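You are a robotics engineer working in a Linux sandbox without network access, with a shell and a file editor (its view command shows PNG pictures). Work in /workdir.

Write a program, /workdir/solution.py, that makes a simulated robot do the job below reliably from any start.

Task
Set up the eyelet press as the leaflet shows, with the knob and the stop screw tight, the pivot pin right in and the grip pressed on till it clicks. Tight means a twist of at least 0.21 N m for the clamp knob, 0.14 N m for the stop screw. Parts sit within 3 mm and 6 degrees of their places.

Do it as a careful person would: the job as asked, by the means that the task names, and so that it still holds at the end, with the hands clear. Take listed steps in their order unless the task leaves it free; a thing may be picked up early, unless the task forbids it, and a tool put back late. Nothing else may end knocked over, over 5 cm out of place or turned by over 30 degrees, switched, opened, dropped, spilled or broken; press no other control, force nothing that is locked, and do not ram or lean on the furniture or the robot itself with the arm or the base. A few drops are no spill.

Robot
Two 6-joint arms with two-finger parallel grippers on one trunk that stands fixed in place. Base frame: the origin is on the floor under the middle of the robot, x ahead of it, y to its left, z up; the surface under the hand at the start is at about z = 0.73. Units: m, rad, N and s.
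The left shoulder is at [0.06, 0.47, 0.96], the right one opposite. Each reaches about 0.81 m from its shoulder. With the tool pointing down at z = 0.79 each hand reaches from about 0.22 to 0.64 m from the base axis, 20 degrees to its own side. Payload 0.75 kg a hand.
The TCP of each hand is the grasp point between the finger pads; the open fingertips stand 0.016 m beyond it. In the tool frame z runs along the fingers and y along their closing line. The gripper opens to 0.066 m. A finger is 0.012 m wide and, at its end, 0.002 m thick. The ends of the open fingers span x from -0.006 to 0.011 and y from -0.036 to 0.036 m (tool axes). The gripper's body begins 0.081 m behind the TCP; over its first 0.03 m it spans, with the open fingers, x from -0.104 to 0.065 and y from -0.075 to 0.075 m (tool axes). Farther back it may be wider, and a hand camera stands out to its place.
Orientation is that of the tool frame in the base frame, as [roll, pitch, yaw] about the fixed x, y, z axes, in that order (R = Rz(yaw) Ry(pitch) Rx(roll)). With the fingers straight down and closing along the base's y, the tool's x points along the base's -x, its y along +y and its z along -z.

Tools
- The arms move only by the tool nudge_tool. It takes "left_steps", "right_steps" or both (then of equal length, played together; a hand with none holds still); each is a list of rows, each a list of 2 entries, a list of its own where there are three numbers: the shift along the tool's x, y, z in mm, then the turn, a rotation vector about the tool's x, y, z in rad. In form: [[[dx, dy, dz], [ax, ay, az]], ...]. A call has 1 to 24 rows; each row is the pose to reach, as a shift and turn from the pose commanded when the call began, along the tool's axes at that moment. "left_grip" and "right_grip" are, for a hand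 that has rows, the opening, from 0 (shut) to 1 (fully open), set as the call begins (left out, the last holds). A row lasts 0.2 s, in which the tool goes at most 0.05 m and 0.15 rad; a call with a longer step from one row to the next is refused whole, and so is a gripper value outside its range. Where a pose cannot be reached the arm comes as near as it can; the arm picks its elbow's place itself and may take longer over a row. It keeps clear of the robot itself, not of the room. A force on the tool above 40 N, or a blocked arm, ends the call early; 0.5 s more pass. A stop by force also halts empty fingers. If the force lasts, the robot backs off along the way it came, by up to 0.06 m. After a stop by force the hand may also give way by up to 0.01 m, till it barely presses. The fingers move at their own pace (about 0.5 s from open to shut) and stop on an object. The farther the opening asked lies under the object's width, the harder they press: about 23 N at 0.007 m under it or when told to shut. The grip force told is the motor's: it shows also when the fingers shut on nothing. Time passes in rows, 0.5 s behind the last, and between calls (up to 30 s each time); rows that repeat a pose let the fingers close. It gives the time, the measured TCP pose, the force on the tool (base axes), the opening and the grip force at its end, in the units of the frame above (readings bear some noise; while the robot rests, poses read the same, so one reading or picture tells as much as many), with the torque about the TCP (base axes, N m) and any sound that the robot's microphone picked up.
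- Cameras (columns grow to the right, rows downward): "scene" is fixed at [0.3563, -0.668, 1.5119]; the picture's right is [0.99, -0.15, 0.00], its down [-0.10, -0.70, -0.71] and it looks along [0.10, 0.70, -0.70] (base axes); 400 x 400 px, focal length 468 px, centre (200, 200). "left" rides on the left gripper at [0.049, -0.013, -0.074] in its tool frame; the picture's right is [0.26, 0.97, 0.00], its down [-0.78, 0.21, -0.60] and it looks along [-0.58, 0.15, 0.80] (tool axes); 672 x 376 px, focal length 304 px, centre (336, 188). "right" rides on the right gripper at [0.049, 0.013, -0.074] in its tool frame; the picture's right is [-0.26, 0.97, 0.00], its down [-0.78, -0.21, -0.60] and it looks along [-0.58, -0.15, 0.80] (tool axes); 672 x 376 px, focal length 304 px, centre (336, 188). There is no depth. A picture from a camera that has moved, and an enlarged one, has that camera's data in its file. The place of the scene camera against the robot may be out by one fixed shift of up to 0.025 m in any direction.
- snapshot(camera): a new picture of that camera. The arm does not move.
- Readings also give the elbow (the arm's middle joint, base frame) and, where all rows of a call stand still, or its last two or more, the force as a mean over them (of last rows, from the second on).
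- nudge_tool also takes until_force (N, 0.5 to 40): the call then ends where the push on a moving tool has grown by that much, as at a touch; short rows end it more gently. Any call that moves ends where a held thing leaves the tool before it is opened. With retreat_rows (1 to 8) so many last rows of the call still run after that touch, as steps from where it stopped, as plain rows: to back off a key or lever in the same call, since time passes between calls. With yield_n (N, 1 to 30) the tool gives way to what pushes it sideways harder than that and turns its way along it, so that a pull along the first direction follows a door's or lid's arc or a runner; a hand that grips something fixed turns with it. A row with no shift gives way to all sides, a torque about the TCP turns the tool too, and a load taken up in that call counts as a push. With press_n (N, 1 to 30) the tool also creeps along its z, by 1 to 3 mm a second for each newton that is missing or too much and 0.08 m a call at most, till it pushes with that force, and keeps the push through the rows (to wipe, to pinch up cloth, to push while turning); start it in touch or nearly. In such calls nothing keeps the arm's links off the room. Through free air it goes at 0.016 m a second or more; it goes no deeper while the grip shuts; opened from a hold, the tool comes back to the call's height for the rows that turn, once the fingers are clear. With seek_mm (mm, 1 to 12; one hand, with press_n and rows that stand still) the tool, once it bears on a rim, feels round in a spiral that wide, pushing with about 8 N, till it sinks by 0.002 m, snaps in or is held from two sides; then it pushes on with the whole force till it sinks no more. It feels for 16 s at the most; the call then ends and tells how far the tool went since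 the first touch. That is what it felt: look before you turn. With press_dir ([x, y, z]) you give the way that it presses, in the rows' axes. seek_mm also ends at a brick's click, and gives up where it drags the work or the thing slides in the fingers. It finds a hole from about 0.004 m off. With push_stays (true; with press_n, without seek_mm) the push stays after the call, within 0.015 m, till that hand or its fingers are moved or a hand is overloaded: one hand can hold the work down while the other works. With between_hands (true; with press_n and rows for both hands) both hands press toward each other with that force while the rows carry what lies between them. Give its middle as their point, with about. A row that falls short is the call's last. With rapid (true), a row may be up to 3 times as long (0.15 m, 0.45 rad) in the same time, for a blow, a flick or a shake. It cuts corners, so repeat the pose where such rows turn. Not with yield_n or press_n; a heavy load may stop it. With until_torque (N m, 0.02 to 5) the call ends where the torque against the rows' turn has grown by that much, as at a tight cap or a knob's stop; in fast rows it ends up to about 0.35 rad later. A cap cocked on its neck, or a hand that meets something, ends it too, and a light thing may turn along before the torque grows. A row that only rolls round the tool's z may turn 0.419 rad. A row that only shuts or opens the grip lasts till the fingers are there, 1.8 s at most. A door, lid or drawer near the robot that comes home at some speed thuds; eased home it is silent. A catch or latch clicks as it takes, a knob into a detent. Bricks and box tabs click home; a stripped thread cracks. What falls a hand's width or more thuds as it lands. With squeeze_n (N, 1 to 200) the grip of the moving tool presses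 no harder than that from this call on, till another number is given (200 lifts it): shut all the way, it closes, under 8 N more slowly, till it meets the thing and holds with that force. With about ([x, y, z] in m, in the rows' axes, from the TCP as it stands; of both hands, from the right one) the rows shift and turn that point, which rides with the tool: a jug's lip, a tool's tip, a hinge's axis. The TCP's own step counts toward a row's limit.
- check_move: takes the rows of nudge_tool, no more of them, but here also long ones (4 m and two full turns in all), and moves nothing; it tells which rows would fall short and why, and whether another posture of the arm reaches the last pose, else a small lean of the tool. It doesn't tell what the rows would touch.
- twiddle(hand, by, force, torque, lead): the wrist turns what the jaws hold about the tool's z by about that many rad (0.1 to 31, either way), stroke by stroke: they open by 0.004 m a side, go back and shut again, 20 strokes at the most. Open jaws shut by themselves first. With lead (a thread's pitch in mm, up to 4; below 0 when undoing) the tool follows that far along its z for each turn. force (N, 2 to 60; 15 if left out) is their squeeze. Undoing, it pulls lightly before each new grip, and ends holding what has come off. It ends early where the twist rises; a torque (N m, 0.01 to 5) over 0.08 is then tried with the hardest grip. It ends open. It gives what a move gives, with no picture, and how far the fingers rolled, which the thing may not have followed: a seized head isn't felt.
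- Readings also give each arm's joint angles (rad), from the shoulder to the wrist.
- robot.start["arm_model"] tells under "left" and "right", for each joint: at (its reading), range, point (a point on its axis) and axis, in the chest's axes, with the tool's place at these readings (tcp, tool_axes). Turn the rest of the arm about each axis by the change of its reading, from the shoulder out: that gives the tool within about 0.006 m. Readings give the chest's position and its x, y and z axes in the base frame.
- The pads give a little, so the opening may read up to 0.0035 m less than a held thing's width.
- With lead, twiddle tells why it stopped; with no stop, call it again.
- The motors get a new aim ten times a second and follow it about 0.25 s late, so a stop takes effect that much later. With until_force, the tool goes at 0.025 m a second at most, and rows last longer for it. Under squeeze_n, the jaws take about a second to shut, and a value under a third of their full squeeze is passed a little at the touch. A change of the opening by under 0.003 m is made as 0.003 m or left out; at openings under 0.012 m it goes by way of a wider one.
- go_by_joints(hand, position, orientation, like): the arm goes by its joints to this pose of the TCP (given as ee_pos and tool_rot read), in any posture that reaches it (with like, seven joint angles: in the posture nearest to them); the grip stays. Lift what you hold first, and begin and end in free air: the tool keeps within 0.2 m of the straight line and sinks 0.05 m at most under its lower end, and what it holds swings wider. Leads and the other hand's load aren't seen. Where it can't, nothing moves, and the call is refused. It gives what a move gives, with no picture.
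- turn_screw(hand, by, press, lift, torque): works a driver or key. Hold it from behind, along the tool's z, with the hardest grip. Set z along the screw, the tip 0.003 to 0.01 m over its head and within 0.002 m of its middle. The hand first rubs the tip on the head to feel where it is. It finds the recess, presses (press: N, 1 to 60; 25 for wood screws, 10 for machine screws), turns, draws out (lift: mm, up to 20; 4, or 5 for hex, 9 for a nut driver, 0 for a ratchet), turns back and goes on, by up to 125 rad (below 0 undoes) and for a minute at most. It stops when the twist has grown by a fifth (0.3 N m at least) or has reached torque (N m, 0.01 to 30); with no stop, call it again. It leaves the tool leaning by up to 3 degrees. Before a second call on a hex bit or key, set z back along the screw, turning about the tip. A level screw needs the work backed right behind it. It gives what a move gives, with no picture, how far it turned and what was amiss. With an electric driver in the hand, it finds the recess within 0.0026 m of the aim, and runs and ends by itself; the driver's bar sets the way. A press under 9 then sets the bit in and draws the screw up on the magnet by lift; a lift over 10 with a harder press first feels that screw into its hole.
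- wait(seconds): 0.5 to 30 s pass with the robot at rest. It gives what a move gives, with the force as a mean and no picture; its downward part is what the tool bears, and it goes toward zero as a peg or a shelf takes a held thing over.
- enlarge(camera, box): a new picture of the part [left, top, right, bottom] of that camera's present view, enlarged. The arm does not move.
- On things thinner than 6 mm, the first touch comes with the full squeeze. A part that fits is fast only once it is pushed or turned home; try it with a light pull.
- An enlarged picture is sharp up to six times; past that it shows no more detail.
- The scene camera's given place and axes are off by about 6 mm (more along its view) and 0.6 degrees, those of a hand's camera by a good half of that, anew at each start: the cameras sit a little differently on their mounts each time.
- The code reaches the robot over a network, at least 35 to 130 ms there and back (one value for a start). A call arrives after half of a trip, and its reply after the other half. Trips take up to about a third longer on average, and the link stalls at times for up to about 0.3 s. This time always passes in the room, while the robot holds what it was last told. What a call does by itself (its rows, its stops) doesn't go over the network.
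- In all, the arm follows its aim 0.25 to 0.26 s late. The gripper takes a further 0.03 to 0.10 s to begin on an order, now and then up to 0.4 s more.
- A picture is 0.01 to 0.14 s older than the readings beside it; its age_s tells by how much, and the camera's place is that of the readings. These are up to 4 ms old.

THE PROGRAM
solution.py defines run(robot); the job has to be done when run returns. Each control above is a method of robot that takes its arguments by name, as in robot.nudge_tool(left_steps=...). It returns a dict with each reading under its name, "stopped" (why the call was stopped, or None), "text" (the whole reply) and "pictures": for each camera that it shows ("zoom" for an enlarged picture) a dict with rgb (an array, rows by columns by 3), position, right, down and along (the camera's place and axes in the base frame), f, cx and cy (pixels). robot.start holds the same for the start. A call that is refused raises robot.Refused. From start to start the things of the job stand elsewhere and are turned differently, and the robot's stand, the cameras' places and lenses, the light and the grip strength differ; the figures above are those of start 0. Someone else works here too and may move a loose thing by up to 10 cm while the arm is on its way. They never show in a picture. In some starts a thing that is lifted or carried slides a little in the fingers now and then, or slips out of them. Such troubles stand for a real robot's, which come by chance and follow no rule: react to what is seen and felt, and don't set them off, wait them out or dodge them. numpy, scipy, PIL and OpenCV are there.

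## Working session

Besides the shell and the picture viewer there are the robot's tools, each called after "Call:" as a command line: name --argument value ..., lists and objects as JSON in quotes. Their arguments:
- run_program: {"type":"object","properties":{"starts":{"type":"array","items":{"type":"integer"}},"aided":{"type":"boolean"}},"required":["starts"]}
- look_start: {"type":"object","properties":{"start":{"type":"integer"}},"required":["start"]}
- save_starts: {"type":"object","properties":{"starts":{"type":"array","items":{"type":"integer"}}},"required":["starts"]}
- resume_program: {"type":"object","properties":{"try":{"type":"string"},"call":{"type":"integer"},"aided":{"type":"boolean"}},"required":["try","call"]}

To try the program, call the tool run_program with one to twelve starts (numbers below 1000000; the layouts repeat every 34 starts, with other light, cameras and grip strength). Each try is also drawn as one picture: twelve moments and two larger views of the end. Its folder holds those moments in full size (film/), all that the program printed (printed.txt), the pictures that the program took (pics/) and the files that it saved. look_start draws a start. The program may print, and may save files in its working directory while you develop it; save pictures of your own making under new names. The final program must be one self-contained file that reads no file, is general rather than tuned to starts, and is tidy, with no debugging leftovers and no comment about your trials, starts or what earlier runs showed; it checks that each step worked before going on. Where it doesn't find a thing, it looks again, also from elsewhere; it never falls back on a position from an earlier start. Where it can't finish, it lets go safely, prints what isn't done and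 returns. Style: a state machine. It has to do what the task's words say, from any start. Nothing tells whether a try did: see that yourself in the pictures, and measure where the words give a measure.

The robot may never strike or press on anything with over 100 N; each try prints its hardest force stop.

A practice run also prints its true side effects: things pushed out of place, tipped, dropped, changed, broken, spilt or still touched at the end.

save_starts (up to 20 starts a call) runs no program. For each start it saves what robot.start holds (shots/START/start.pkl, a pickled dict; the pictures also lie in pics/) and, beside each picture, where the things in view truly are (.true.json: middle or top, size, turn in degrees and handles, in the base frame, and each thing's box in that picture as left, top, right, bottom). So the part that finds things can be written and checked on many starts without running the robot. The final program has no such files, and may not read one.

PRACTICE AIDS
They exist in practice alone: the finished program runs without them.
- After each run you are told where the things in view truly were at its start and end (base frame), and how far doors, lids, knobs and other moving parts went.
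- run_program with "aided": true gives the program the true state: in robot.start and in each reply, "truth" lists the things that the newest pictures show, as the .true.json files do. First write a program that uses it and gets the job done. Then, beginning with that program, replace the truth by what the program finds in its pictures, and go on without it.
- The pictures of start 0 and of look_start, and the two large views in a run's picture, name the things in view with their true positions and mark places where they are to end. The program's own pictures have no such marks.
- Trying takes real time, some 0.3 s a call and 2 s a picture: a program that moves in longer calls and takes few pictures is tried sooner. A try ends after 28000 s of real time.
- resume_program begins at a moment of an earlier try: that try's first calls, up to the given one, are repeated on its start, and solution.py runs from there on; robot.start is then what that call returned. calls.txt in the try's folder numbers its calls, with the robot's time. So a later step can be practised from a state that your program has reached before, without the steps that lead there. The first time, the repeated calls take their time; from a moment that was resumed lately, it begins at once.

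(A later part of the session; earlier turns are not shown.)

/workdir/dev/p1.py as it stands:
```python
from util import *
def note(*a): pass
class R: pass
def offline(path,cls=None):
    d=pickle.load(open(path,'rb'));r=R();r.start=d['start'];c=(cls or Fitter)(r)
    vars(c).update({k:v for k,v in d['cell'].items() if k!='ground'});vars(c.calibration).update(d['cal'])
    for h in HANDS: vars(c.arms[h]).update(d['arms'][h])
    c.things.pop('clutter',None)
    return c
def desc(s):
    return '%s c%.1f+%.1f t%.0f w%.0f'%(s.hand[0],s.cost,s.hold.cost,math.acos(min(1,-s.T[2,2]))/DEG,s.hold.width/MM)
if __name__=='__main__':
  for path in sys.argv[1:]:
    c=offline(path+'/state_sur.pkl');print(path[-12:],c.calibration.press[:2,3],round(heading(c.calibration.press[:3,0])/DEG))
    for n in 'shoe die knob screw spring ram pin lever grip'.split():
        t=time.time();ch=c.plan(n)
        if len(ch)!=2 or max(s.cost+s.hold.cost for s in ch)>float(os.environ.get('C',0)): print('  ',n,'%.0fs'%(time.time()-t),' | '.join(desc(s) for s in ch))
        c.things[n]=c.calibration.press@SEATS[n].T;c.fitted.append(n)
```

```bash
cd /workdir && cat src/l_fit.py
```

```text
# ------------------------------------------------------------------- fitting

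COARSE_TO_FINE = (14, 8, 5, 3, 2, 1.5)
BLOCKED = 0.0028


class Fitter(Handler):
    """Brings parts into their seats."""

    def __init__(self, robot):
        super().__init__(robot)
        self.drift, self.drift_doubt = np.zeros(3), np.eye(3)

    def target(self, stance, distance):
        """The tool's pose that holds the part so far before its seat.

        An arm that bears down on a rim skids away from its shoulder, so a part is lowered a little to the near side of its hole.
        """
        name = self.held[stance.hand][0]
        seat = SEATS[name]
        T = self.carried(stance.hand, seat.before(self.frame(name), distance), stance.T)
        skid = unit((T[:3, 3] - SHOULDER[stance.hand]) * (1, 1, 0)) * -seat.way[2] * 0.0008 * (distance > seat.rim - 0.0046)
        return shifted(T, self.drift - skid)

    def misfit(self, hand):
        """How far the held part is from its seat: along its way in, and across it."""
        name, G = self.held[hand]
        frame, seat = self.frame(name), SEATS[name]
        way, place = frame[:3, :3] @ seat.way, shifted(frame @ seat.T, self.drift)
        d = gap(matched(name, self.arms[hand].tool() @ G, place), place)[0]
        return d @ way, d - way * (d @ way)

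    def fit_near(self, eye, view, name, T, point):
        """Fits a thing whose turn is known well in an enlarged picture; gives a point's shift and its covariance."""
        prior, others = pinned(spread(0.0015, 0.006), T, point), self.screens(eye, [name])
        fit = max((fit_edges(SHAPES[name], T, [view], prior, others, widths) for widths in (COARSE_TO_FINE, COARSE_TO_FINE[2:])), key=merit)
        ray = unit(point - view.T[:3, 3])
        cover = fit.doubt(point, 0.006) + np.outer(ray, ray) * 0.0005 ** 2 + np.eye(3) * 0.0001 ** 2
        shift = apply(fit.T @ inv(T), point) - point
        note("  near", eye, name, merit(fit), fit.count, shift @ self.calibration.press[:3, :3] / MM, np.sqrt(np.diag(cover)) / MM)
        show("near_" + name, view, [(SHAPES[name], fit.T)], others)
        return (shift, cover) if merit(fit) > 0.4 and view.inside(view.project(point)[0]) else (np.zeros(3), np.eye(3))

    def gauge_lever(self, hand, view):
        """Finds in a side view how far the lever sticks out of the fingers, which that hand's own camera cannot tell."""
        tool, others = self.arms[hand].tool(), self.screens(OTHER[hand], ["lever"])
        T = tool @ self.held[hand][1]
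        fits = [fit_edges(SHAPES["lever"], shifted(T, T[:3, 2] * d * MM), [view], spread(0.002, 0.01), others, (6, 4, 2.5, 1.5), most=300)
                for d in range(-21, 22, 3)]
        fit = max(fits, key=lambda f: merit(f) - 3 * norm(gap(T, f.T)[0]))
        note("gauge", merit(fit), fit.count, gap(T, fit.T)[0] @ T[:3, :3] / MM, np.round([merit(f) for f in fits], 2))
        show("gauge", view, [(SHAPES["lever"], fit.T)], others)
        if merit(fit) > 0.5:
            self.held[hand] = ("lever", inv(tool) @ shifted(T, T[:3, 2] * (gap(T, fit.T)[0] @ T[:3, 2])))

    def sight_seat(self, hand, eye):
        """Sees a held part and its seat in one picture, and so learns how far the arm's readings drift from the truth."""
        name, G = self.held[hand]
        seat, frame = SEATS[name], self.frame(name)
        mouth, tip = seat.before(frame, seat.rim)[:3, 3], matched(name, self.arms[hand].tool() @ G, frame @ seat.T)[:3, 3]
        centre = middle(name, self.arms[hand].tool() @ G)
        view = self.look(eye, (mouth + centre) / 2, max(0.036, norm(mouth - centre) / 2 + 0.02))
        if eye == hand:
            self.check_held(hand, view)
        elif not self.sight_press(eye, [self.look(eye), view]):
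            return
        elif name == "lever":
            self.gauge_lever(hand, view.crop(tip, 0.04, 2500))
        host, host_doubt = self.fit_near(eye, view, seat.host, self.things.get(seat.host, self.calibration.press), mouth)
        part, part_doubt = self.fit_near(eye, view, name, self.arms[hand].tool() @ self.held[hand][1], tip)
        gain = self.drift_doubt @ np.linalg.inv(self.drift_doubt + host_doubt + part_doubt)
        self.drift = self.drift + gain @ (host - part - self.drift)
        self.drift_doubt = self.drift_doubt - gain @ self.drift_doubt + np.eye(3) * 0.0002 ** 2
        note("drift", self.drift @ frame[:3, :3] / MM, "off", -self.misfit(hand)[1] @ frame[:3, :3] / MM)

    def broadside(self, hand, name, point):
        """The side from which a hand can well look across a part's way in."""
        side = unit((SHOULDER[hand] - point) * (1, 1, 0)) + 0.65 * EZ
        way = self.frame(name)[:3, :3] @ SEATS[name].way * (1, 1, 0)
        return side - 0.8 * way * (side @ way)

    def watch(self, hand):
        """Brings the other hand's camera to where it sees the held part's way in from another side."""
        name, other = self.held[hand][0], OTHER[hand]
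        mouth = SEATS[name].before(self.frame(name), SEATS[name].entry + 0.004)[:3, 3]
        return other == self.steadying or self.visit(other, mouth, 0.17, self.broadside(other, name, mouth), without=[name], room=0.03)

    def push(self, stance, distance, force=0.0):
        """Moves the held part toward a place on its way in, leaning on it with a force; tells whether the arm was stopped."""
        name = self.held[stance.hand][0]
        way = self.frame(name)[:3, :3] @ SEATS[name].way
        stopped = self.arms[stance.hand].line(self.target(stance, distance), free=False, pace=0.004, push=way * force)
        along, across = self.misfit(stance.hand)
        note("step", distance / MM, force, along / MM, -across @ self.calibration.press[:3, :3] / MM)
        self.check_grip(stance.hand)
        if along < distance + BLOCKED:
            self.drift = self.drift - 0.3 * across
        return bool(stopped)

    def advance(self, stance):
        """Moves a lined-up part in by steps, a little harder where it sticks; tells whether it went straight in."""
        name, lined_up = self.held[stance.hand][0], self.drift
        last = SEATS[name].release - 0.002
        first = max(SEATS[name].rim - 0.0045, last)
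        for distance in np.linspace(first, last, math.ceil((first - last) / 0.009) + 1):
            for force in {"spring": (0,), "lever": (0,), "knob": (0, 1.5)}.get(name, (0, 4)):
                if self.push(stance, distance, force) or norm(self.drift - lined_up) > 0.0025:
                    return False
                if self.misfit(stance.hand)[0] < max(distance, last + 0.0017) + BLOCKED:
                    break
            else:
                return False
        return True

    def centre_shoe(self, stance):
        """Draws the shoe's hole over the thread by the knob that hangs in it; a knob that jumps into line knocks the die out."""
        hand, press, thread = stance.hand, self.calibration.press, SEATS["knob"].T[:3, 3]
        T, prior = self.target(stance, SEATS["knob"].release - 0.002), spread((0.003, 0.001, 0.0002), (0.002, 0.002, 0.02), press[:3, :3])
        for _ in range(12):
            views = [self.look(hand, apply(press, (-0.04, 0, 0.02)), 0.055)]
            foot = fit_edges(SHAPES["press"], press, views, spread(0.002, 0.005), self.screens(hand, ["press"]), COARSE_TO_FINE[1:]).T
            starts = [foot @ SEATS["shoe"].T, foot @ inv(press) @ self.things["shoe"]]
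            shoe = max((fit_edges(SHAPES["shoe"], S, views, prior, self.screens(hand, ["shoe"]), COARSE_TO_FINE[1:], starts[0])
                        for S in starts), key=merit)
            self.things["shoe"] = press @ inv(foot) @ shoe.T
            off = (apply(shoe.T, (-0.06, 0, 0)) - apply(foot, thread)) * (1, 1, 0)
            note("centre", merit(shoe), off @ press[:3, :3] / MM, self.misfit(hand)[0] / MM)
            if norm(off) < 0.00045 or merit(shoe) < 0.4:
                break
            T = shifted(T, -unit(off) * min(norm(off) + 0.0001, 0.0012))
            self.arms[hand].line(T, free=False)
        return stance

    def catch(self, stance):
        """Gives a screw a short turn in the mouth of its thread; gives the stance after it if a light pull shows that it has caught."""
        hand, space = stance.hand, self.spaces(self.held[stance.hand][0])[stance.hand]
        for angle in (24, 15, 8):
            after = stance.screwed(angle * DEG)
            if after.cost < math.inf:
                after.check(space)
            if after.cost < stance.cost + 4:
                break
        else:
            after.opening, after.back = stance.opening, stance.back
        self.push(after, THREAD - 0.0018)
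        height = self.misfit(hand)[0]
        self.push(after, height + 0.0036)
        self.check_held(hand)
        if self.misfit(hand)[0] > height + 0.0014:
            return None
        self.push(after, height)
        return after

    def insert(self, stance):
        """Lines a held part up by sight and moves it in, anew whenever it meets the rim; gives the stance in which it ends."""
        hand, arm, name = stance.hand, self.arms[stance.hand], self.held[stance.hand][0]
        seat, watched = SEATS[name], None
        finish = {"knob": self.centre_shoe, "screw": self.catch}.get(name, lambda same: same)
        self.drift, self.drift_doubt, arm.heard = np.zeros(3), np.eye(3) * 0.001 ** 2, ""
        self.park(OTHER[hand])
        self.travel(hand, inverse(hand, shifted(stance.T, stance.place.exits[-1])))
        self.sight_press(hand, [self.look(hand)])
        self.check_held(hand)
        arm.line(self.target(stance, seat.entry))
        self.way_out[hand] = (stance.T, stance.place.exits[0], stance.opening)
        for attempt in range(10):
            self.sight_seat(hand, hand)
            if watched is None and (attempt or name == "lever" or np.trace(self.drift_doubt) > 0.0015 ** 2):
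                watched = self.watch(hand)
            if watched:
                self.sight_seat(hand, OTHER[hand])
            self.drift = self.drift + self.rng.normal(size=3) * 0.0001 * max(attempt - 3, 0)
            arm.settle(self.target(stance, seat.entry), self.held[hand][1][:3, 3], 0.0009, 3)
            if self.advance(stance) and (after := finish(stance)):
                return after
            back = self.frame(name)[:3, :3] @ seat.way * (self.misfit(hand)[0] - seat.entry)
            arm.line(shifted(arm.tool(), back), free=False, pace=0.006)
        raise Trouble("the " + name + " does not go in")
```

```bash
cd /workdir && cat src/j_hold.py
```

```text
# --------------------------------------------------------- choosing a grasp

class Seat:
    """A part's place in the press's frame, what it goes into and which way, and where (mm before the place) it does so."""

    def __init__(self, host, R, place, way, entry, rim, release=0, hands=HANDS):
        self.host, self.T, self.way, self.hands = host, pose(R, np.multiply(place, MM)), unit(way), hands
        self.entry, self.rim, self.release = entry * MM, rim * MM, release * MM

    def before(self, frame, distance):
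        return frame @ shifted(self.T, -self.way * distance)


NOTCH = 7.5
FORWARD = rot(-EZ * 90 * DEG) @ LEVEL
SEATS = {"shoe": Seat("press", None, (0.4, 0, 14.3), EX, 58.5, 53.4), "die": Seat("shoe", None, (0.4, 0, 14.2), -EZ, 13.3, 9.8, 1),
         "knob": Seat("shoe", None, (-59.85, 0, 5.6), -EZ, 22, 18, 14), "screw": Seat("press", None, (0, -38, 111), -EZ, 13, 9, 5.2),
         "spring": Seat("press", None, (0, 0, 120), -EZ, 7, 3), "ram": Seat("press", None, (0, 0, 46), -EZ, 106, 100),
         "lever": Seat("press", FORWARD, (0, 44, 164), (0, 1, -0.17), 29, 24, hands=["right"]),
         "pin": Seat("press", rot(EZ * math.pi) @ LEVEL, (14.5, 44, 164), EX, 33, 29, 8, hands=["left"]),
         "grip": Seat("lever", FORWARD, (0, -94, 164), EY, 41, 36.5, 20)}
# Where each part may be pinched: how far along it (mm), its width there (mm), and the cost of that choice.
PINCHES = {"shoe": [(-50, 29.8, 0), (-60, 29.8, 2), (-35, 29.8, 0), (-20, 29.8, 1)],
           "die": [(15, 22, 0), (17.5, 22, 0.5), (12, 22, 1.5), (4, 12.3, 4)],
           "knob": [(32.5, 27.2, 0), (35.5, 27.2, 1.5), (29, 27.2, 2), (11, 5.4, 7)],
           "screw": [(28, 21.2, 0), (31, 21.2, 2), (15, 10.5, 5)], "spring": [(17, 21.5, 0)],
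           "ram": [(105, 26, 0), (70, 13.9, 4)], "lever": [(78, 12.1, 0), (92, 12.1, 3), (82, 15.3, 1), (95, 15.3, 2)],
           "pin": [(39.5, 17.8, 0), (43, 17.8, 1.5)], "grip": [(31, 21.3, 0), (42, 21.3, 2)]}
REARS = {"shoe": pose(rot(-EY * 90 * DEG), (-0.086, 0, 0.005)), "pin": pose(None, (0, 0, 0.047)), "grip": pose(None, (0, 0, 0.064))}
DEPTHS = {"shoe": (13,), "lever": (7, 11.5, 13.5)}


class Hold:
    """A way to hold a part: the part's pose G in the tool's frame, and its width between the fingers.

    A hold that is only planned has to leave some leeway, since it will come out a little differently.
    """

    def __init__(self, G, width, cost=0.0, firm=False, planned=True):
        self.G, self.width, self.cost, self.firm = G, width, cost, firm
        self.slack, self.least = (0.0, 0.001) if planned else (-0.015, -0.0003)


@lru_cache(maxsize=None)
def holds(name):
    """The ways to pinch a part; those that keep its leading end from the hand's camera cost more."""
    found = []
    for (along, width, cost), lean in itertools.product(PINCHES[name], [*range(-170, 171, 10)] + [-55, 55] * (name == "die")):
        for depth, yaw in itertools.product(DEPTHS.get(name, (7, 11.5)), (0,) if name in TURNED else (0, math.pi)):
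            R, pinch = tool_axes(yaw, lean * DEG), np.array([0, 0, along], float)
            if name == "lever":
                R = rot(EZ * 90 * DEG * (width > 13)) @ LEVEL @ R
            if name == "shoe":
                pinch = np.array([along, 0, 3.5 * math.cos(lean * DEG) + 5.6 * abs(math.sin(lean * DEG)) + 2.9])
            G = inv(pose(R, (pinch - R @ (2.2, 0, depth)) * MM))
            balls = hand_balls("left", round(width) + 2)
            if (name in TURNED or abs(lean) <= 70) and (SHAPES[name].distance(apply(inv(G), balls[:, :3])) > balls[:, 3] - 0.0025 * (balls[:, 3] > 0.0025)).all():
                tip = apply(inv(CAMERA["left"]), G[:3, 3] + G[:3, 0] * 0.02 * (name == "shoe"))
                blind = 4 * (abs(tip[1]) > 0.55 * tip[2])
                ideal = 70 if name in ("pin", "grip") else 0
                found.append(Hold(G, width * MM, cost + blind + 0.2 * (depth - 7) + ((abs(lean) - ideal) / 70) ** 2,
                                  cost == 0 and depth == 7 and abs(lean) <= 70))
    return found


def flipped(T):
    """The spring's pose, end for end."""
    return T @ pose(rot(EX * math.pi), (0, 0, 0.026))


def alike(name, T, step=15):
    """All the poses in which a part looks the same as in T."""
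    if name not in TURNED:
        return [T] + [spun(T, math.pi)] * (name == "lever")
    R = rot(EZ * heading(T[:3, 2])) @ rot(EY * math.acos(np.clip(T[2, 2], -1, 1)))
    poses = [pose(R @ rot(EZ * spin * DEG), T[:3, 3]) for spin in np.arange(0, 360, step)]
    return poses + [flipped(P) for P in poses if name == "spring"]


def matched(name, T, like):
    """Of the poses in which a part looks the same as in T, the one nearest to another."""
    if name not in TURNED:
        return min(alike(name, T), key=lambda P: norm(gap(P, like)[1]))
    if name == "spring" and T[:3, 2] @ like[:3, 2] < 0:
        T = flipped(T)
    return pose(rot(swing(like[:3, 2], T[:3, 2])) @ like[:3, :3], T[:3, 3])


def squared(name, G):
    """A round part's pose in the tool's frame, spun so that its y lies along the fingers' closing line."""
    x = unit(np.cross(EY, G[:3, 2]))
    return pose(np.c_[x, np.cross(G[:3, 2], x), G[:3, 2]], G[:3, 3]) if name in TURNED else G


class Place:
    """A pose P of a part, the shifts by which it gets clear, the hands that may serve it and how far their jaws may slant.

    A part that is let go there comes to rest at the place that it settles to. The rival is where the other arm will be.
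    The rolls are the angles by which closing jaws may turn the part about its length, and turn is how far it is to be screwed in.
    """

    def __init__(self, P, exits, hands=HANDS, slant=0.1, seated=False, goal=False, settles=None, rival=None, rolls=(0,), turn=0):
        self.P, self.exits, self.hands, self.slant, self.rival, self.rolls = P, exits, hands, slant, rival, rolls
        self.seated, self.goal, self.settles, self.turn = seated, goal or seated, settles or self, turn


class Stance:
    """The tool's pose T where a hand takes a part from a place or leaves it there."""

    def __init__(self, hand, hold, T, place, roll=0.0):
        self.hand, self.hold, self.T, self.place, self.roll = hand, hold, T, place, roll
        self.q = inverse(hand, T)
        self.cost = strain(self.q, hold.slack) + (0 if place.seated else 8 * T[2, 1] ** 2) + 60 * roll ** 2
        self.checked, self.opening, self.back = False, OPEN, EZ

    def screwed(self, angle):
        """The stance after the part has been turned clockwise."""
        return Stance(self.hand, self.hold, turned(self.T, -EZ * angle, self.place.P[:3, 3]), self.place)

    def passage(self, space, shifts, width):
        """The worst cost met when the tool is shifted so."""
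        worst, last, slack = 0.0, self.q, self.hold.slack
        for d in shifts:
            q = inverse(self.hand, shifted(self.T, d))
            if not comfortable(q, slack) or np.abs(q - last).max() > 0.8:
                return math.inf
            worst, last = max(worst, space.crowding(q, width, self.hold.least) + strain(q, slack) - strain(self.q, slack)), q
            if worst == math.inf:
                break
        return worst

    def check(self, space):
        """Adds the cost of nearby things, and settles how wide the fingers open and how the empty hand comes and goes."""
        self.checked, space = True, copy.copy(space)
        space.rival = space.rival or self.place.rival
        extra, self.opening = min((space.crowding(self.q, self.hold.width + play, self.hold.least) + cost, self.hold.width + play)
                                  for play, cost in ((0.02, 0), (0.012, 0.5), (0.007, 2)))
        if extra < math.inf:
            ways = [(-self.T[:3, 2], 0), (unit(EZ - self.T[:3, 1] * self.T[2, 1]), 0.7)]
            coming, self.back = min(((self.passage(space, np.outer((0.012, 0.03, 0.06), way), self.opening) + cost, way)
                                     for way, cost in ways), key=lambda option: option[0])
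            stops = [np.zeros(3)] + self.place.exits
            shifts = [d for a, b in zip(stops, stops[1:]) for d in np.linspace(a, b, int(norm(b - a) / 0.025) + 2)]
            extra += (coming + self.passage(space, shifts, self.hold.width)) / 2
            if self.place.turn:
                extra += self.screwed(self.place.turn).passage(space, stops[:1], self.opening) / 2
        self.cost += extra
        if self.place.seated:
            self.cost += max(self.cost - 5, 0)


def cheapest_chain(name, places, spaces, held=None):
    """The cost and the stances, taking and leaving by turns, that bring a part from the first place, or a hand, to a goal.

    Stances are checked against the surroundings only when they come into question.
    """
    grips = [held] * bool(held) + [(hand, hold) for hand in spaces for hold in holds(name)]
    table = {}
    for i, place in enumerate(places):
        poses = np.array([spun(A, roll) for A in alike(name, place.P) for roll in place.rolls])
        for k, (hand, hold) in enumerate(grips):
            served = hand in place.hands and (place.settles is place or hold.width < 0.014)
            tools = poses[:len(poses) * served] @ inv(hold.G)
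            slant = max(place.slant, 0.8 if held and k == 0 else 0)
            fit = np.flatnonzero((tools[:, 2, 2] < (0.2 if place.seated else -0.3)) & (np.abs(tools[:, 2, 1]) < slant))
            table[i, k] = sorted((Stance(hand, hold, tools[n], place, place.rolls[n % len(place.rolls)]) for n in fit),
                                 key=lambda stance: stance.cost)
    onward = np.array([math.inf if place.goal else 0 for place in places])
    source = [places.index(place.settles) for place in places]
    costs = np.array([[table[i, k][0].cost if table[i, k] else math.inf for k in range(len(grips))] for i in range(len(places))])
    fees = np.array([hold.cost + 7 for _, hold in grips])
    while True:
        in_hand = [np.r_[0, np.full(len(grips) - 1, math.inf)] if held else costs[0] + fees]
        lying = [(in_hand[0] + costs).min(1)]
        for _ in range(3):
            in_hand.append(((lying[-1] + onward)[:, None] + costs[source]).min(0) + fees)
            lying.append((in_hand[-1] + costs).min(1))
        total, moves, place = min((lying[n][i], n, i) for n in range(4) for i in np.flatnonzero(onward))
        if total == math.inf:
            return total, []
        cells = []
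        for n in range(moves, -1, -1):
            k = (in_hand[n] + costs[place]).argmin()
            cells.append((place, k))
            place = (lying[n - 1] + onward + costs[source, k]).argmin() if n else 0
            cells += [(source[place], k)] * bool(n or not held)
        cell = next((cell for cell in cells[-1:] + cells if not table[cell][0].checked), None)
        if cell is None:
            return total, [table[cell][0] for cell in cells[::-1]]
        table[cell][0].check(spaces[grips[cell[1]][0]])
        table[cell].sort(key=lambda stance: stance.cost)
        costs[cell] = table[cell][0].cost


def best_sweep(name, P, spaces):
    """The stances, in clockwise order, of the longest easy stroke that turns a part which stands at P."""
    best = (math.inf, [])
    for hand, hold in [(hand, hold) for hand in spaces for hold in holds(name) if hold.firm]:
        ring = [Stance(hand, hold, A @ inv(hold.G), Place(P, [], seated=True)) for A in alike(name, P, NOTCH)[::-1]]
        costs = [s.cost + spaces[hand].crowding(s.q, hold.width + 0.012) if s.cost < best[0] else math.inf for s in ring]
        for first in range(len(ring)):
            worst = costs[first]
            for n in range(1, 19):
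                last, worst = (first + n) % len(ring), max(worst, costs[(first + n) % len(ring)])
                if worst == math.inf or np.abs(ring[last].q - ring[last - 1].q).max() > 0.5:
                    break
                cost = worst + 4 * (1 + hold.G[2, 2]) + 70 / n
                if cost < best[0]:
                    best = (cost, (ring * 2)[first:first + n + 1])
    return best[1]


def best_poke(name, P, spaces):
    """The easiest stance in which shut fingertips bear on the rear end of a part that sits at P."""
    rear, options = P @ REARS[name], []
    place = Place(rear, [rear[:3, 2] * 0.015], seated=True)
    for hand, lean in itertools.product(spaces, range(-60, 61, 15)):
        R = tool_axes(0, lean * DEG)
        tip = np.array([2.6 + 4.9 * np.sign(lean), 0, 16.2]) * MM
        hold = Hold(inv(pose(R, -R @ tip)), 0)
        for stance in [Stance(hand, hold, A @ inv(hold.G), place) for A in alike("pin", rear)]:
            if stance.cost < math.inf:
                cost = stance.cost + stance.passage(spaces[hand], [np.zeros(3)] + place.exits, 0) + 2 * (lean / 60) ** 2
                options += [(-cost, stance)] * bool(cost < math.inf)
    return next(iter(best_of(options, 1)), None)
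```

```bash
cd /workdir && cat dev/hooks.py dev/t10.py dev/p2.py dev/p13.py dev/att.py
```

```text
# ---- dev hooks
import os,time,pickle,traceback
np.set_printoptions(precision=2,suppress=True,linewidth=170)
class DEV: calls=0;t0=time.time();n=0;log=open('log.txt','w',buffering=1);truth={};simt=0;rt=0
def note(*a):
    print('[%d]'%DEV.calls,*[('%.3g'%v if abs(v)<100 else '%.1f'%v) if isinstance(v,(float,np.floating)) else v for v in a],file=DEV.log)
def show(tag,view,items=(),others=(),on=True):
    if not on: return
    im=(255*(view.rgb/255.)**(1/1.5)).astype(np.uint8)
    cols=[(255,255,0),(0,255,0),(255,0,255),(0,255,255),(255,0,0),(255,255,255)]
    for k,(shape,T) in enumerate(items):
        for u,v in np.rint(view.project(apply(T,shape.P[view.samples(shape,T,others,3000)]))[0]).astype(int): im[v,u]=cols[k%6]
    os.makedirs('dbg',exist_ok=True);DEV.n+=1;cv2.imwrite('dbg/%04d_%03d_%s.jpg'%(DEV.calls,DEV.n,tag),im[...,::-1],[1,92])
class Spy:
    def __init__(s,r): s.__dict__['r']=r
    def __getattr__(s,k):
        a=getattr(s.r,k)
        if k in('start','Refused'): return a
        def f(**kw):
            DEV.calls+=1;t=time.time();r=a(**kw);DEV.rt+=time.time()-t
            for t in r.get('truth') or []:
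                o=DEV.truth.get(t['name']);c=getattr(DEV,'cell',None);n=NT.get(t['name'])
                if o and c and n and c.calibration.press is not None and not c.holder(n) and not o.get('held') and (norm(np.subtract(o['centre'],t['centre']))>.0015 or abs(o['tilt']-t['tilt'])>2):
                    note('MOVED',n,'by',np.subtract(t['centre'],o['centre'])@c.calibration.press[:3,:3]/MM,'tilt',o['tilt'],t['tilt'],'since',o['at'])
                DEV.truth[t['name']]=dict(t,at=DEV.calls,held=bool(c and n and c.holder(n)))
            if r.get('stopped'): note('STOPPED',k,r['stopped'])
            if k not in('snapshot','enlarge'):
                ex=[l for l in r['text'].split('\n') if not l.startswith(('time_s','left_','right_','chest','left joints','right joints','stops so far','stopped in'))]
                if ex: note('TEXT',ex)
            return r
        return f
def dump(cell,tag,extra=None):
    r=cell.robot;cell.robot=None
    for a in cell.arms.values(): a.robot=None
    d=dict(cell={k:v for k,v in vars(cell).items() if k not in('arms','calibration','robot','stances','stance')},cal=vars(cell.calibration),arms={h:{k:v for k,v in vars(a).items() if k not in('robot','calibration','reply')} for h,a in cell.arms.items()},extra=extra if not isinstance(extra,Stance) else dict(vars(extra),hold=vars(extra.hold)),calls=DEV.calls,start=r.start)
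    pickle.dump(d,open('state_%s.pkl'%tag,'wb'));note('DUMP',tag,'real',round(time.time()-DEV.t0),'robot',round(DEV.rt))
    cell.robot=r
    for a in cell.arms.values(): a.robot=r
def restore(robot,cls,path):
    d=pickle.load(open(path,'rb'));robot.r.start=d['start'];cell=cls(robot)
    vars(cell).update(d['cell']);vars(cell.calibration).update(d['cal'])
    for h in HANDS: vars(cell.arms[h]).update(d['arms'][h])
    DEV.calls=d['calls'];return cell,d['extra']
TN={'die':'eyelet die','knob':'clamp knob','screw':'stop screw','spring':'return spring','ram':'press ram','pin':'pivot pin','grip':'lever grip','lever':'press lever','shoe':'die shoe','rack':'tooling rack','rest':'lever rest'}
NT={v:k for k,v in TN.items()}
def start_no(): return int(os.getcwd().split('start')[1].split('_')[0])
def tr(c,n):
    t=DEV.truth.get(TN[n])
    if t: note('TRUE',n,apply(inv(c.calibration.press),t['centre'])/MM,'yaw',t['yaw'],'tilt',t['tilt'],'')
def ft(c,h,tag=''):
    r=c.arms[h].reply;R=c.calibration.press[:3,:3];a=c.arms[h]
    note('FT',tag,h,'F',np.array(r[h+'_ft_force'])@R,'M',np.array(r[h+'_torque'])@R,'pinch',apply(inv(c.calibration.press)@a.tool(),PINCH)/MM,'dq',np.round((a.q-a.aim)/MM),'w',a.width/MM)
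def where(c,h):
    n,G=c.held[h];X=inv(c.calibration.press)@c.arms[h].tool()@G
    note('HELD',n,'at',X[:3,3]/MM,'z',X[:3,2]/DEG,'x',X[:3,0]/DEG if n in('shoe','lever') else '')
def verdict(c):
    B=inv(c.calibration.press);out=[]
    for n in SEATS:
        t=DEV.truth.get(TN[n])
        if t: out.append('%s %s'%(n,np.round((apply(B,t['centre'])-middle(n,SEATS[n].T))/MM).astype(int)))
    note('VERDICT',*out)
class DevJob(Job):
    def fetching(self):
        if not hasattr(self,'dumped'): self.dumped=1;dump(self,'sur',DEV.truth)
        return Job.fetching(self)
    def checking(self):
        n=self.part
        try: return Job.checking(self)
        finally: tr(self,n)
def run(robot):
    robot=Spy(robot);c=DEV.cell=DevJob(robot)
    try: c.run()
    except Exception: note(traceback.format_exc());print('CRASH')
    verdict(c);note('END t',c.arms['left'].reply['time_s'],dict(c.troubles));dump(c,'end',DEV.truth)
from p1 import *
import collections
def why(c,n,places,hands=HANDS):
    names={id(v):k for k,v in SHAPES.items()}
    for h in hands:
        sp=Space(h,c.obstacles((n,)),OPEN);cnt=collections.Counter()
        for pl in places:
          for H in holds(n):
            for A in alike(n,pl.P):
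                T=A@inv(H.G)
                if T[2,2]>(.2 if pl.seated else -.3) or abs(T[2,1])>pl.slant: continue
                s=Stance(h,H,T,pl);w=round(H.width/MM)
                if s.q is None: cnt[w,'far']+=1;continue
                if s.cost==math.inf: cnt[w,'q3' if s.q[2]<.5 else 'q5' if abs(s.q[4])<.25 else 'lim%d'%np.argmax(np.maximum(EASY_LOW-s.q,s.q-EASY_HIGH))]+=1;continue
                if sp.crowding(s.q,H.width+.007)==math.inf:
                    B,r=body_balls(h,s.q,H.width+.007);g={'bench':(B[:,2]-r).min()-BENCH_Z,'stand':(off_stand(B)-r).min()-.005}
                    for sh,back,_ in sp.obstacles: g[names[id(sh)]]=(sh.distance(apply(back,B))-r).min()
                    cnt[w,min(g,key=g.get)]+=1;continue
                s.check(sp);cnt[w,'ok' if s.cost<math.inf else 'passage']+=1
        print('     ',n,h,dict(cnt))
from p2 import *
for path in sys.argv[1:]:
    c=offline('runs/%s/state_sur.pkl'%path,Job);c.placed=set();print(path,c.calibration.press[:2,3],round(heading(c.calibration.press[:3,0])/DEG))
    for n in 'shoe die knob screw spring ram pin lever grip'.split():
        if n in os.environ.get('N',n):
            t=time.time();ch=c.plan(n)
            if len(ch)!=2 or max(s.cost+s.hold.cost for s in ch)>float(os.environ.get('C',0)): print('  ',n,' | '.join(desc(s) for s in ch))
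        c.things[n]=c.calibration.press@SEATS[n].T;c.placed.add(n)
        if n=='pin': del c.things[n];c.placed.remove(n)
import sys,re,glob
for pat in sys.argv[1:]:
  for d in sorted(glob.glob('/workdir/runs/%s*'%pat)):
    out=[];cur=None;prev=''
    for l in open(d+'/log.txt'):
        w=l.split()
        if len(w)<2: continue
        if w[1]=='STATE':
            if cur: out.append('%s:%d%s'%tuple(cur));cur=None
            if w[2]=='inserting': cur=[w[3],0,''];prev=''
        elif cur and w[1]=='step':
            if prev!='step': cur[1]+=1
        elif cur and w[1]=='TROUBLE': cur[2]='!'
        if w[1] in('step','drift'): prev=w[1]
    print(d.split('/')[-1],*out)
```

```bash
cd /workdir && cat src/i_sight.py
```

```text
# ----------------------------------------------------------------- looking

MIDDLE = np.array([0.46, 0.02, BENCH_Z])
ZONES = ("unknown", "clutter", "backdrop", "leaflet")


def camera_pose(picture):
    axes = np.c_[picture["right"], picture["down"], picture["along"]]
    return pose(Rotation.from_matrix(axes).as_matrix(), picture["position"])


def nearer_hand(point):
    return "left" if point[1] > 0 else "right"


class Cell:
    """The two arms, and what is known about the things before them."""

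    def __init__(self, robot):
        self.robot, self.calibration = robot, Calibration()
        self.arms = {hand: Arm(robot, hand, self.calibration) for hand in HANDS}
        self.things, self.certainty, self.held, self.neutral = {}, {}, {}, {}
        self.rng, self.dead_ends, self.steadying, self.way_out = np.random.default_rng(0), [], None, {}

    def obstacles(self, without=()):
        known = dict(self.things)
        if self.calibration.press is None:
            known["unknown"] = pose(None, MIDDLE)
        else:
            known["press"] = self.calibration.press
        return [(SHAPES[name], T) for name, T in known.items() if name not in without]

    def held_points(self, hand):
        if hand not in self.held:
            return None
        name, T = self.held[hand]
        return apply(T, SHAPES[name].P[::len(SHAPES[name].P) // 120])

    def body(self, hand):
        return body_balls(hand, self.arms[hand].angles(), self.arms[hand].width, self.held_points(hand))

    def space(self, hand):
        width = self.arms[hand].width if hand in self.held else max(self.arms[hand].width, self.arms[hand].opening)
        return Space(hand, self.obstacles(), width, self.held_points(hand), self.body(OTHER[hand]))

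    def withdraw(self, hand):
        """Goes out of a tight spot in a straight line, as far as the arm can, with the fingers open unless they carry a part."""
        if hand in self.way_out:
            arm, (T, shift, opening) = self.arms[hand], self.way_out.pop(hand)
            if hand not in self.held and arm.told < opening:
                arm.relax()
                arm.grip(opening)
            left = norm(shift) - gap(T, arm.tool())[0] @ unit(shift)
            for length in np.arange(left, 0.004, -0.01):
                with contextlib.suppress(Trouble):
                    arm.line(shifted(arm.tool(), unit(shift) * length), pace=0.01, free=False)
                    return

    def travel(self, hand, q, margin=0.025):
        """Takes an arm to a posture through free space."""
        self.withdraw(hand)
        path = None if q is None else self.space(hand).route(self.arms[hand].angles(), q, margin)
        if path is None:
            raise Trouble("the " + hand + " arm finds no free way")
        self.arms[hand].follow(path)

    def waiting(self, hand):
        """A posture out of the other arm's way; a hand that carries something stays low over the bench."""
        for z, x in itertools.product((0.08, 0.12, 0.18) * (hand in self.held), (-0.08, -0.02, -0.14)):
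            spot = apply(self.calibration.press, (x, -0.27 * SIDE[hand], z))
            q = inverse(hand, pose(tool_axes(heading(spot - SHOULDER[hand]), 0.15), spot))
            if comfortable(q) and self.space(hand).room(q) > 0.025:
                return q
        return PARKED

    def park(self, hand):
        if hand != self.steadying and norm(self.arms[hand].angles() - self.waiting(hand)) > 0.2:
            self.travel(hand, self.waiting(hand))

    def look(self, hand, point=None, radius=0.05):
        """A picture from a hand's camera, enlarged round a point if one is given."""
        arm = self.arms[hand]
        if point is None:
            picture = self.robot.snapshot(camera=hand)["pictures"][hand]
        else:
            lens = self.robot.start["pictures"][hand]
            size, c = np.array(lens["rgb"].shape[1::-1]), apply(inv(arm.camera()), point)
            depth = max(c[2], 0.02)
            span = np.rint(size * np.clip(2 * radius * lens["f"] / depth / size[1], 1 / 6, 1))
            corner = np.clip(np.rint(np.array([lens["cx"], lens["cy"]]) + lens["f"] * c[:2] / depth - span / 2), 0, size - span)
            picture = self.robot.enlarge(camera=hand, box=np.r_[corner, corner + span].astype(int).tolist())["pictures"]["zoom"]
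        arm.read_pose(camera_pose(picture) @ inv(CAMERA[hand]))
        return View(picture, arm.camera(), [(jaws_shape(arm.width), inv(self.calibration.mount[hand]))])

    def screens(self, hand, without=()):
        """Everything that may stand between a hand's camera and what it looks at."""
        other = self.arms[OTHER[hand]]
        held = [(SHAPES[name], self.arms[h].tool() @ T) for h, (name, T) in self.held.items() if name not in without]
        solid = self.obstacles(tuple(without) + ZONES)
        return solid + held + [(jaws_shape(other.width), other.tool()), (SHAPES["palm"], other.tool())]

    def vantage(self, hand, point, distance, side=EZ, firmness=3.0, without=(), room=0.035):
        """A posture from which the hand's camera sees a point, as nearly as may be from that side."""
        mount, here, options = self.calibration.mount[hand], self.arms[hand].angles(), []
        gaze = unit((0.5 * SIDE[hand], -0.3, 1) if hand in self.held else (0, -0.22, 1))
        for _ in range(1500):
            R = tool_axes(heading(point - SHOULDER[hand]) + self.rng.uniform(-1.7, 1.7), self.rng.uniform(-0.6, 1.6))
            R = R @ rot(EZ * self.rng.normal() * 0.8)
            sight, stretch = R @ mount[:3, :3] @ gaze, self.rng.uniform(-0.1, 0.9) ** 3
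            q = inverse(hand, pose(R, point - R @ mount[:3, 3] - sight * distance * (1 + stretch)))
            if comfortable(q, 0.05):
                options.append((firmness * norm(sight + unit(side)) + 2 * stretch + 0.25 * norm(q - here), q))
        space, screens = self.space(hand), self.screens(hand, without) + [STAND]
        around = point + np.vstack([np.eye(3), -np.eye(3)[:2]]) * 0.006
        for _, q in sorted(options, key=lambda option: option[0]):
            eye = (forward(hand, q) @ mount)[:3, 3]
            if space.room(q) > room and not any(s.hides(apply(inv(T), around), apply(inv(T), eye), 0).any() for s, T in screens):
                return q
        return None

    def visit(self, hand, *args, **options):
        """Takes a hand to a vantage, with empty fingers open so that they hide little; tells whether there was one."""
        self.withdraw(hand)
        if hand not in self.held:
            self.arms[hand].opening = OPEN
        q = self.vantage(hand, *args, **options)
        if q is not None:
            self.travel(hand, q)
        return q is not None

    def measure_mount(self, hand, views):
        """Finds where the camera sits on the hand from how it sees the fingers."""
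        jaws = jaws_shape(self.arms[hand].width)
        views = [view.moved(CAMERA[hand], ()) for view in views]
        starts = [pose(None, d) for d in itertools.product(np.arange(-10, 11, 2) * MM, repeat=3)]
        starts = best_of([(views[-1].match(jaws, T, blur=4), T) for T in starts], 8)
        fit = max((fit_edges(jaws, T, views[-2:], spread(0.008, 0.005), (), (7, 4, 2), UPRIGHT, 200) for T in starts),
                  key=lambda f: f.support)
        fit = fit_edges(jaws, fit.T, views, spread(0.008, 0.006), (), (2, 1.5, 1), UPRIGHT)
        if fit.support > 0.45:
            self.calibration.mount[hand] = inv(fit.T) @ CAMERA[hand]
            self.calibration.mount_seen[hand] = (self.calibration.mount[hand], spread(0.0003, 0.004))
        note("mount", hand, fit.support, fit.T[:3, 3] / MM)

    def search_press(self, hand, view):
        """Tries the press on each large blue patch of a picture."""
        press, fits = SHAPES["press"], [Fit(UPRIGHT)]
        _, red, yellow = tints(cv2.blur(view.rgb, (3, 3)), self.neutral[hand])
        for centre, _ in blobs((red < -0.2) & (yellow < -0.08), 250)[:3]:
            spot, guesses = view.on_level(centre, BENCH_Z + 0.045), []
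            if norm(spot - MIDDLE) < 0.45:
                for yaw in np.arange(-64, 73, 8) * DEG:
                    R = rot(EZ * yaw)
                    guesses.append(slid(view, press, pose(R, spot - R @ (-0.005, 0.025, 0.045)), 30))
                fits += [fit_edges(press, T, [view], spread(0.02, 0.08), (), (8, 6, 4, 3, 2, 1.5, 1), most=400)
                         for T in best_of(guesses, 5)]
        return max(fits, key=lambda f: f.support * min(1, f.count / 200))

    def sight_press(self, hand, views, rough=False):
        """Fits the press in pictures taken from one posture and so corrects the calibration and the pictures' pose."""
        arm, press, T = self.arms[hand], SHAPES["press"], self.calibration.press
        others = self.screens(hand, ["press"])
        fit = fit_edges(press, T, views[:1], spread(0.003, 0.012), others, (5, 3, 2), most=400)
        if rough or fit.support < 0.55:
            eye, axis = views[0].T[:3, 3], views[0].T[:3, 2]
            guesses = [slid(views[0], press, shifted(turned(T, axis * roll * DEG, eye), axis * depth), 55 if rough else 25, others, 2.5)
                       for roll in ((-7.5, -5, -2.5, 0, 2.5, 5, 7.5) if rough else (0,)) for depth in (-0.01, 0, 0.01)]
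            fit = max([fit] + [fit_edges(press, G, views[:1], spread(0.02, 0.08), others, (8, 6, 4, 3, 2), most=400)
                               for G in best_of(guesses, 4 if rough else 2)], key=lambda f: f.support)
        fit = fit_edges(press, fit.T, views, spread(0.005, 0.03), others, (2.5, 1.5, 1))
        good = fit.support > 0.5 and fit.count > 100
        note("press", hand, fit.support, fit.count, (apply(fit.T, (0, 0, 0.08)) - apply(T, (0, 0, 0.08))) / MM)
        show("press", views[0], [(press, fit.T)], others, not good)
        if good:
            self.calibration.add(hand, arm.q, views[0].T, fit)
            for view in views:
                view.T = arm.camera()
        return good

    def find_press(self, hand):
        """Looks down on the bench from high up until the press is made out."""
        views = []
        for x, y in ((0, 0), (0, -0.15), (0, 0.15), (-0.1, 0), (0.08, 0)):
            spot = MIDDLE + (x, y, 0) if self.calibration.press is None else self.calibration.press[:3, 3] + (x / 2, y / 2, 0)
            if self.visit(hand, spot, 0.44, (-0.35, -0.15 * SIDE[hand], 1), without=["press"]):
                views.append(self.look(hand))
                self.neutral[hand] = bench_colour(views[-1])
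                self.measure_mount(hand, views[-2:])
                view = views[-1].moved(self.arms[hand].camera(), [(jaws_shape(OPEN), inv(self.calibration.mount[hand]))])
                fit = self.search_press(hand, view)
                note("search", hand, fit.support, fit.count)
                show("search", view, [(SHAPES["press"], fit.T)])
                if fit.support > 0.52 and fit.count > 150:
                    self.calibration.add(hand, self.arms[hand].q, view.T, fit)
                    return
        raise Trouble("the press was not found")

    def calibrate(self, hand):
        """Views the press from several sides, from afar at first; gives the pictures."""
        seen, views = 0, []
        for distance, side in ((0.4, (-0.8, 0.5, 1)), (0.36, (0, 0.6, 1)), (0.33, (-0.7, -0.3, 1)), (0.28, (-0.1, 0, 1)),
                               (0.26, (-0.2, 1.2, 1)), (0.24, (-1.2, 0.8, 1)), (0.24, (-1.1, -0.3, 1))):
            spot = apply(self.calibration.press, (-0.01, 0.01, 0.07))
            if self.visit(hand, spot, distance, np.multiply(side, (1, -SIDE[hand], 1)), without=["press"], room=0.045):
                views.append(self.look(hand))
                seen += self.sight_press(hand, views[-1:], rough=seen < 3)
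        if seen < 4:
            raise Trouble("the " + hand + " camera does not make out the press")
        self.measure_mount(hand, views[-5:])
        self.calibration.solve()
        return views

    def roam(self, centre, spread_by):
        """Yields hands and their pictures, each aimed at the part of the bench that has been seen least so far."""
        cells = np.array([(x, y, BENCH_Z + 0.018) for x in np.arange(0.16, 0.76, 0.02) for y in np.arange(-0.56, 0.62, 0.02)])
        local = apply(inv(self.calibration.press), cells)
        cells = cells[on_workplace(local) & (SHAPES["press"].distance(local) > 0)]
        want = np.exp(-0.5 * (np.linalg.norm((cells - centre)[:, :2], axis=1) / spread_by) ** 2)
        near = np.exp(-0.5 * (cdist(cells, cells) / 0.07) ** 2).astype(np.float32)
        while True:
            k = (near @ want).argmax()
            hand = nearer_hand(cells[k] + self.rng.uniform(-0.04, 0.04))
            self.park(OTHER[hand])
            away = unit((cells[k] - self.calibration.press[:3, 3]) * (1, 1, 0))
            want *= 1 - 0.3 * near[k]
            if self.visit(hand, cells[k], 0.34, EZ + 0.2 * away + self.rng.normal(size=3) * 0.15, without=SHAPES):
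                view = self.look(hand)
                close = np.linalg.norm(cells - view.T[:3, 3], axis=1) < 0.47
                want[close & view.open_to(cells, self.screens(hand, self.things) + [STAND], 0.004)] *= 0.15
                yield hand, view

    def record(self, name, fit):
        """Keeps a sight of a resting thing, joined with the last one and set down on what it lies on."""
        fit = Fit(fit.T, loosened(fit.info, 0.0003, 0.004), fit.support, fit.count)
        if name in self.things and name in self.certainty:
            fit = fused(fit, Fit(self.things[name], loosened(self.certainty[name], 0.001, 0.008)))
        T, centre = fit.T, middle(name, fit.T)
        for axis in T[:3, :3].T[::-1][:3 if name in ("shoe", "lever") + BOARDS else 1]:
            square = EZ * np.sign(axis[2]) if abs(axis[2]) > 0.7 else unit(axis * (1, 1, 0))
            turn = swing(axis, square)
            if norm(turn) < (8 * DEG if abs(axis[2]) > 0.7 and name in TURNED else 2 * DEG):
                T = turned(T, turn, centre)
                if abs(axis[2]) > 0.7:
                    break
        fall = floor_under(centre, self.obstacles([name])) - lowest(name, T)
        cover = np.linalg.inv(fit.info)
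        if abs(fall) < 0.002 + min(2 * math.sqrt(cover[2, 2]), 0.004) or name in BOARDS:
            T = shifted(T, cover[:3, 2] / (cover[2, 2] + 0.0002 ** 2) * fall)
        note("record", name, merit(fit), middle(name, T) / MM, T[:3, 2], fall / MM)
        self.things[name], self.certainty[name] = T, fit.info

    def credit(self, hand, name, fit, view):
        """The merit of a fit: less where things do not usually lie, none if it has the wrong colour or is inside another thing."""
        centre, low, others = middle(name, fit.T), lowest(name, fit.T), self.obstacles((name,) + ZONES)
        share = colour_share(name, fit.T, view, self.neutral[hand])
        clash = name not in BOARDS and any(shape.distance(apply(inv(T), [centre]))[0] < 0 for shape, T in others
                                           if shape not in map(SHAPES.get, BOARDS))
        aloft = min(abs(low - BENCH_Z), abs(low - floor_under(centre, others))) > 0.0045 and name not in BOARDS + tuple(STOWED)
        beyond = any(SHAPES[zone].distance(apply(inv(self.things[zone]), [centre]))[0] < 0 for zone in ("backdrop", "leaflet"))
        note("try", name, merit(fit), fit.count, share, clash, aloft, beyond, centre / MM, (low - BENCH_Z) / MM)
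        if clash or share < (0.2 if name == "pin" else 0.4) or not -0.016 < low - BENCH_Z < 0.045:
            return 0.0
        return merit(fit) - 0.08 * aloft - 0.08 * beyond - 0.03 * (name == "die")

    def leads(self, hand, view, name):
        """Pixels of a picture where something that is not yet known might be that thing."""
        press, found = self.calibration.press, []
        if TINTS[name] is not STEEL:
            known = self.screens(hand, () if name in BOARDS else BOARDS + ("press",))
            mask = tinted(name, cv2.blur(view.rgb, (3, 3)), self.neutral[hand]) & ~view.fingers() & ~view.cover(known, 2)
            mask &= darker(view) if name in ("knob", "grip", "shoe") else True
            area = (SHAPES[name].radius * view.f / (view.T[2, 3] - BENCH_Z)) ** 2
            found = [uv for uv, size in blobs(mask, 0.12 * area, 5) if size < 6 * area]
        if TINTS[name] is STEEL or name in ("shoe", "knob"):
            found += list(oddities(view, self.screens(hand), press)[:5])
        spots = [view.on_level(uv, BENCH_Z + 0.015) for uv in found]
        return [spot for spot in spots if on_workplace(apply(inv(press), spot)) and norm(spot - view.T[:3, 3]) < 0.55][:7]

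    def scan(self, hand, view, names):
        """Searches a picture for things, enlarging the small ones; gives (name, fit) pairs, the likeliest first."""
        others, enlarged, found = self.screens(hand), [], []
        for name in names:
            radius = SHAPES[name].radius
            for spot in self.leads(hand, view, name):
                if sum(norm(spot - place) < 0.015 for tried, place in self.dead_ends if tried == name) > 1:
                    continue
                close = view if radius > 0.03 else next((v for place, v in enlarged if norm(place - spot) < 0.01), None)
                if close is None:
                    close = self.look(hand, spot, 0.045)
                    enlarged.append((spot, close))
                fit = recognise(name, close, close.project(spot)[0], min(radius, 0.09), others)
                show(name + "_try", close, [(SHAPES[name], fit.T)], others)
                credit = self.credit(hand, name, fit, close)
                if credit > 0.4:
                    found.append((credit, (name, fit)))
                if credit > 0.6:
                    break
                self.dead_ends.append((name, spot))
        return best_of(found, 12)

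    def confirm(self, name, fit):
        """Goes to where a thing seemed to be and recognises it afresh."""
        shape, spot = SHAPES[name], middle(name, fit.T)
        hand = nearer_hand(spot)
        self.park(OTHER[hand])
        for _ in range(2):
            side = EZ + (0.3 if name in BOARDS else 0.7) * unit((SHOULDER[hand] - spot) * (1, 1, 0))
            if not self.visit(hand, spot, 0.2 + 1.4 * shape.radius, side, without=BOARDS + ("shoe",)):
                return False
            view, others = self.look(hand, spot, shape.radius * 1.3 + 0.02), self.screens(hand)
            rivals = [n for n in next((kin for kin in (BOARDS, ("die", "knob")) if name in kin), [name]) if n not in self.things]
            fits = {n: recognise(n, view, view.project(spot)[0], 0.012 + shape.radius * 0.6, others, [fit.T] * (n == name))
                    for n in rivals}
            credit, name = max((self.credit(hand, n, fits[n], view), n) for n in rivals)
            fit, spot = fits[name], middle(name, fits[name].T)
            show(name + "_conf", view, [(SHAPES[name], fit.T)], others)
            if credit < 0.43:
                return False
            if credit > 0.54 and view.open_to(apply(fit.T, SHAPES[name].P[::20])).mean() > 0.75:
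                self.record(name, fit)
                for part, (board, T) in STOWED.items():
                    if board == name:
                        self.things.setdefault(part, self.things[name] @ T)
                return True
        return False

    def survey(self, names, centre, spread_by, views=14):
        """Looks about the bench, first round a centre, until the things are found; gives those that were not."""
        self.dead_ends = []
        pictures = itertools.islice(self.roam(centre, spread_by), views)
        while missing := [name for name in names if name not in self.things]:
            hand, view = next(pictures, (None, None))
            if view is None:
                break
            show("survey", view)
            for name, fit in self.scan(hand, view, missing):
                if name not in self.things:
                    self.confirm(name, fit)
        return missing

    def in_sight(self, hand, name):
        """Whether a hand's camera has a thing in view; the lever has to show both its ends, or its length tells nothing."""
        T = self.things[name]
        ends = middle(name, T) + np.outer((-1, 1), T[:3, 2]) * SHAPES[name].radius * (name == "lever")
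        return all(abs(x) < 0.95 * z and abs(y) < 0.52 * z for x, y, z in apply(inv(self.arms[hand].camera()), ends))

    def sharpen(self, hand, name):
        """Looks closely at a resting thing; tells whether it is still about where it was."""
        shape, T, others = SHAPES[name], self.things[name], self.screens(hand, [name])
        view = self.look(hand, middle(name, T), shape.radius + 0.018)
        rough = view.crop(middle(name, T), shape.radius + 0.02, 2200)
        starts = [spun(T, a * DEG) for a in SPINS.get(name, (0,))]
        fits = []
        for start in starts + [slid(rough, shape, S, 18, others)[1] for S in starts]:
            start = fit_edges(shape, start, [rough], looseness(name, start, 0.003, 0.002, 0.03), others, (4, 3, 2), most=300).T
            fits.append(fit_edges(shape, start, [view], looseness(name, start, 0.003, 0.002, 0.03), others, (3, 2, 1.3)))
        fit = max(fits, key=lambda f: merit(f) - 5 * norm(middle(name, f.T) - middle(name, T)))
        if merit(fit) < 0.62 and not (name in STOWED and merit(fit) > 0.45):
            again = recognise(name, view, view.project(middle(name, T))[0], 0.02, others)
            if merit(again) > merit(fit) + 0.07 and self.credit(hand, name, again, view) > 0.5:
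                fit = again
        show("sharp_" + name, view, [(shape, fit.T)], others)
        if merit(fit) > 0.42:
            self.record(name, fit)
        return merit(fit) > 0.42

    def inspect(self, hand, view=None):
        """Measures how a part sits in the fingers; tells whether it was made out there."""
        arm, (name, held) = self.arms[hand], self.held[hand]
        shape = SHAPES[name]
        view = view or self.look(hand, middle(name, arm.tool() @ held), shape.radius + 0.014)
        tool, others = arm.tool(), self.screens(hand, [name])

        def refit(T, widths):
            prior = spread((0.003, 0.0006, 0.003), (0.03, 0.2, 0.03), tool[:3, :3])
            spin = np.r_[0, 0, 0, T[:3, 2]] * (0.6 if name in SPINS else 0.1 * (name == "lever"))
            slide = np.r_[T[:3, 2], 0, 0, 0] / 0.0002 * (name == "lever")
            prior = np.linalg.inv(np.linalg.inv(prior) + np.outer(spin, spin)) + np.outer(slide, slide)
            return fit_edges(shape, T, [view], pinned(prior, T, apply(tool, PINCH)), others, widths, most=400)

        T = tool @ held
        fit = max((refit(T, widths) for widths in ((12, 7, 4, 2.5, 2), (4, 2.5, 2))), key=merit)
        if merit(fit) < 0.6:
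            rough = view.crop(apply(tool, PINCH), 2 * shape.radius + 0.01, 2500)
            starts = [turned(T, tool[:3, 1] * a * DEG, apply(tool, PINCH)) for a in range(-90, 91, 5)]
            starts = best_of([slid(rough, shape, S, 20, others) for S in starts], 5)
            again = max((refit(S, (7, 4, 2.5, 2)) for S in starts), key=merit)
            fit = again if merit(again) > merit(fit) + 0.03 else fit
        now = inv(tool) @ fit.T
        note("inspect", name, merit(fit), fit.count, (middle(name, now) - middle(name, held)) / MM, swing(held[:3, 2], now[:3, 2]) / DEG, arm.width / MM)
        show("held_" + name, view, [(shape, fit.T)], others)
        if merit(fit) > 0.35:
            self.held[hand], self.certainty[name] = (name, now), fit.info
        return merit(fit) > 0.35
```

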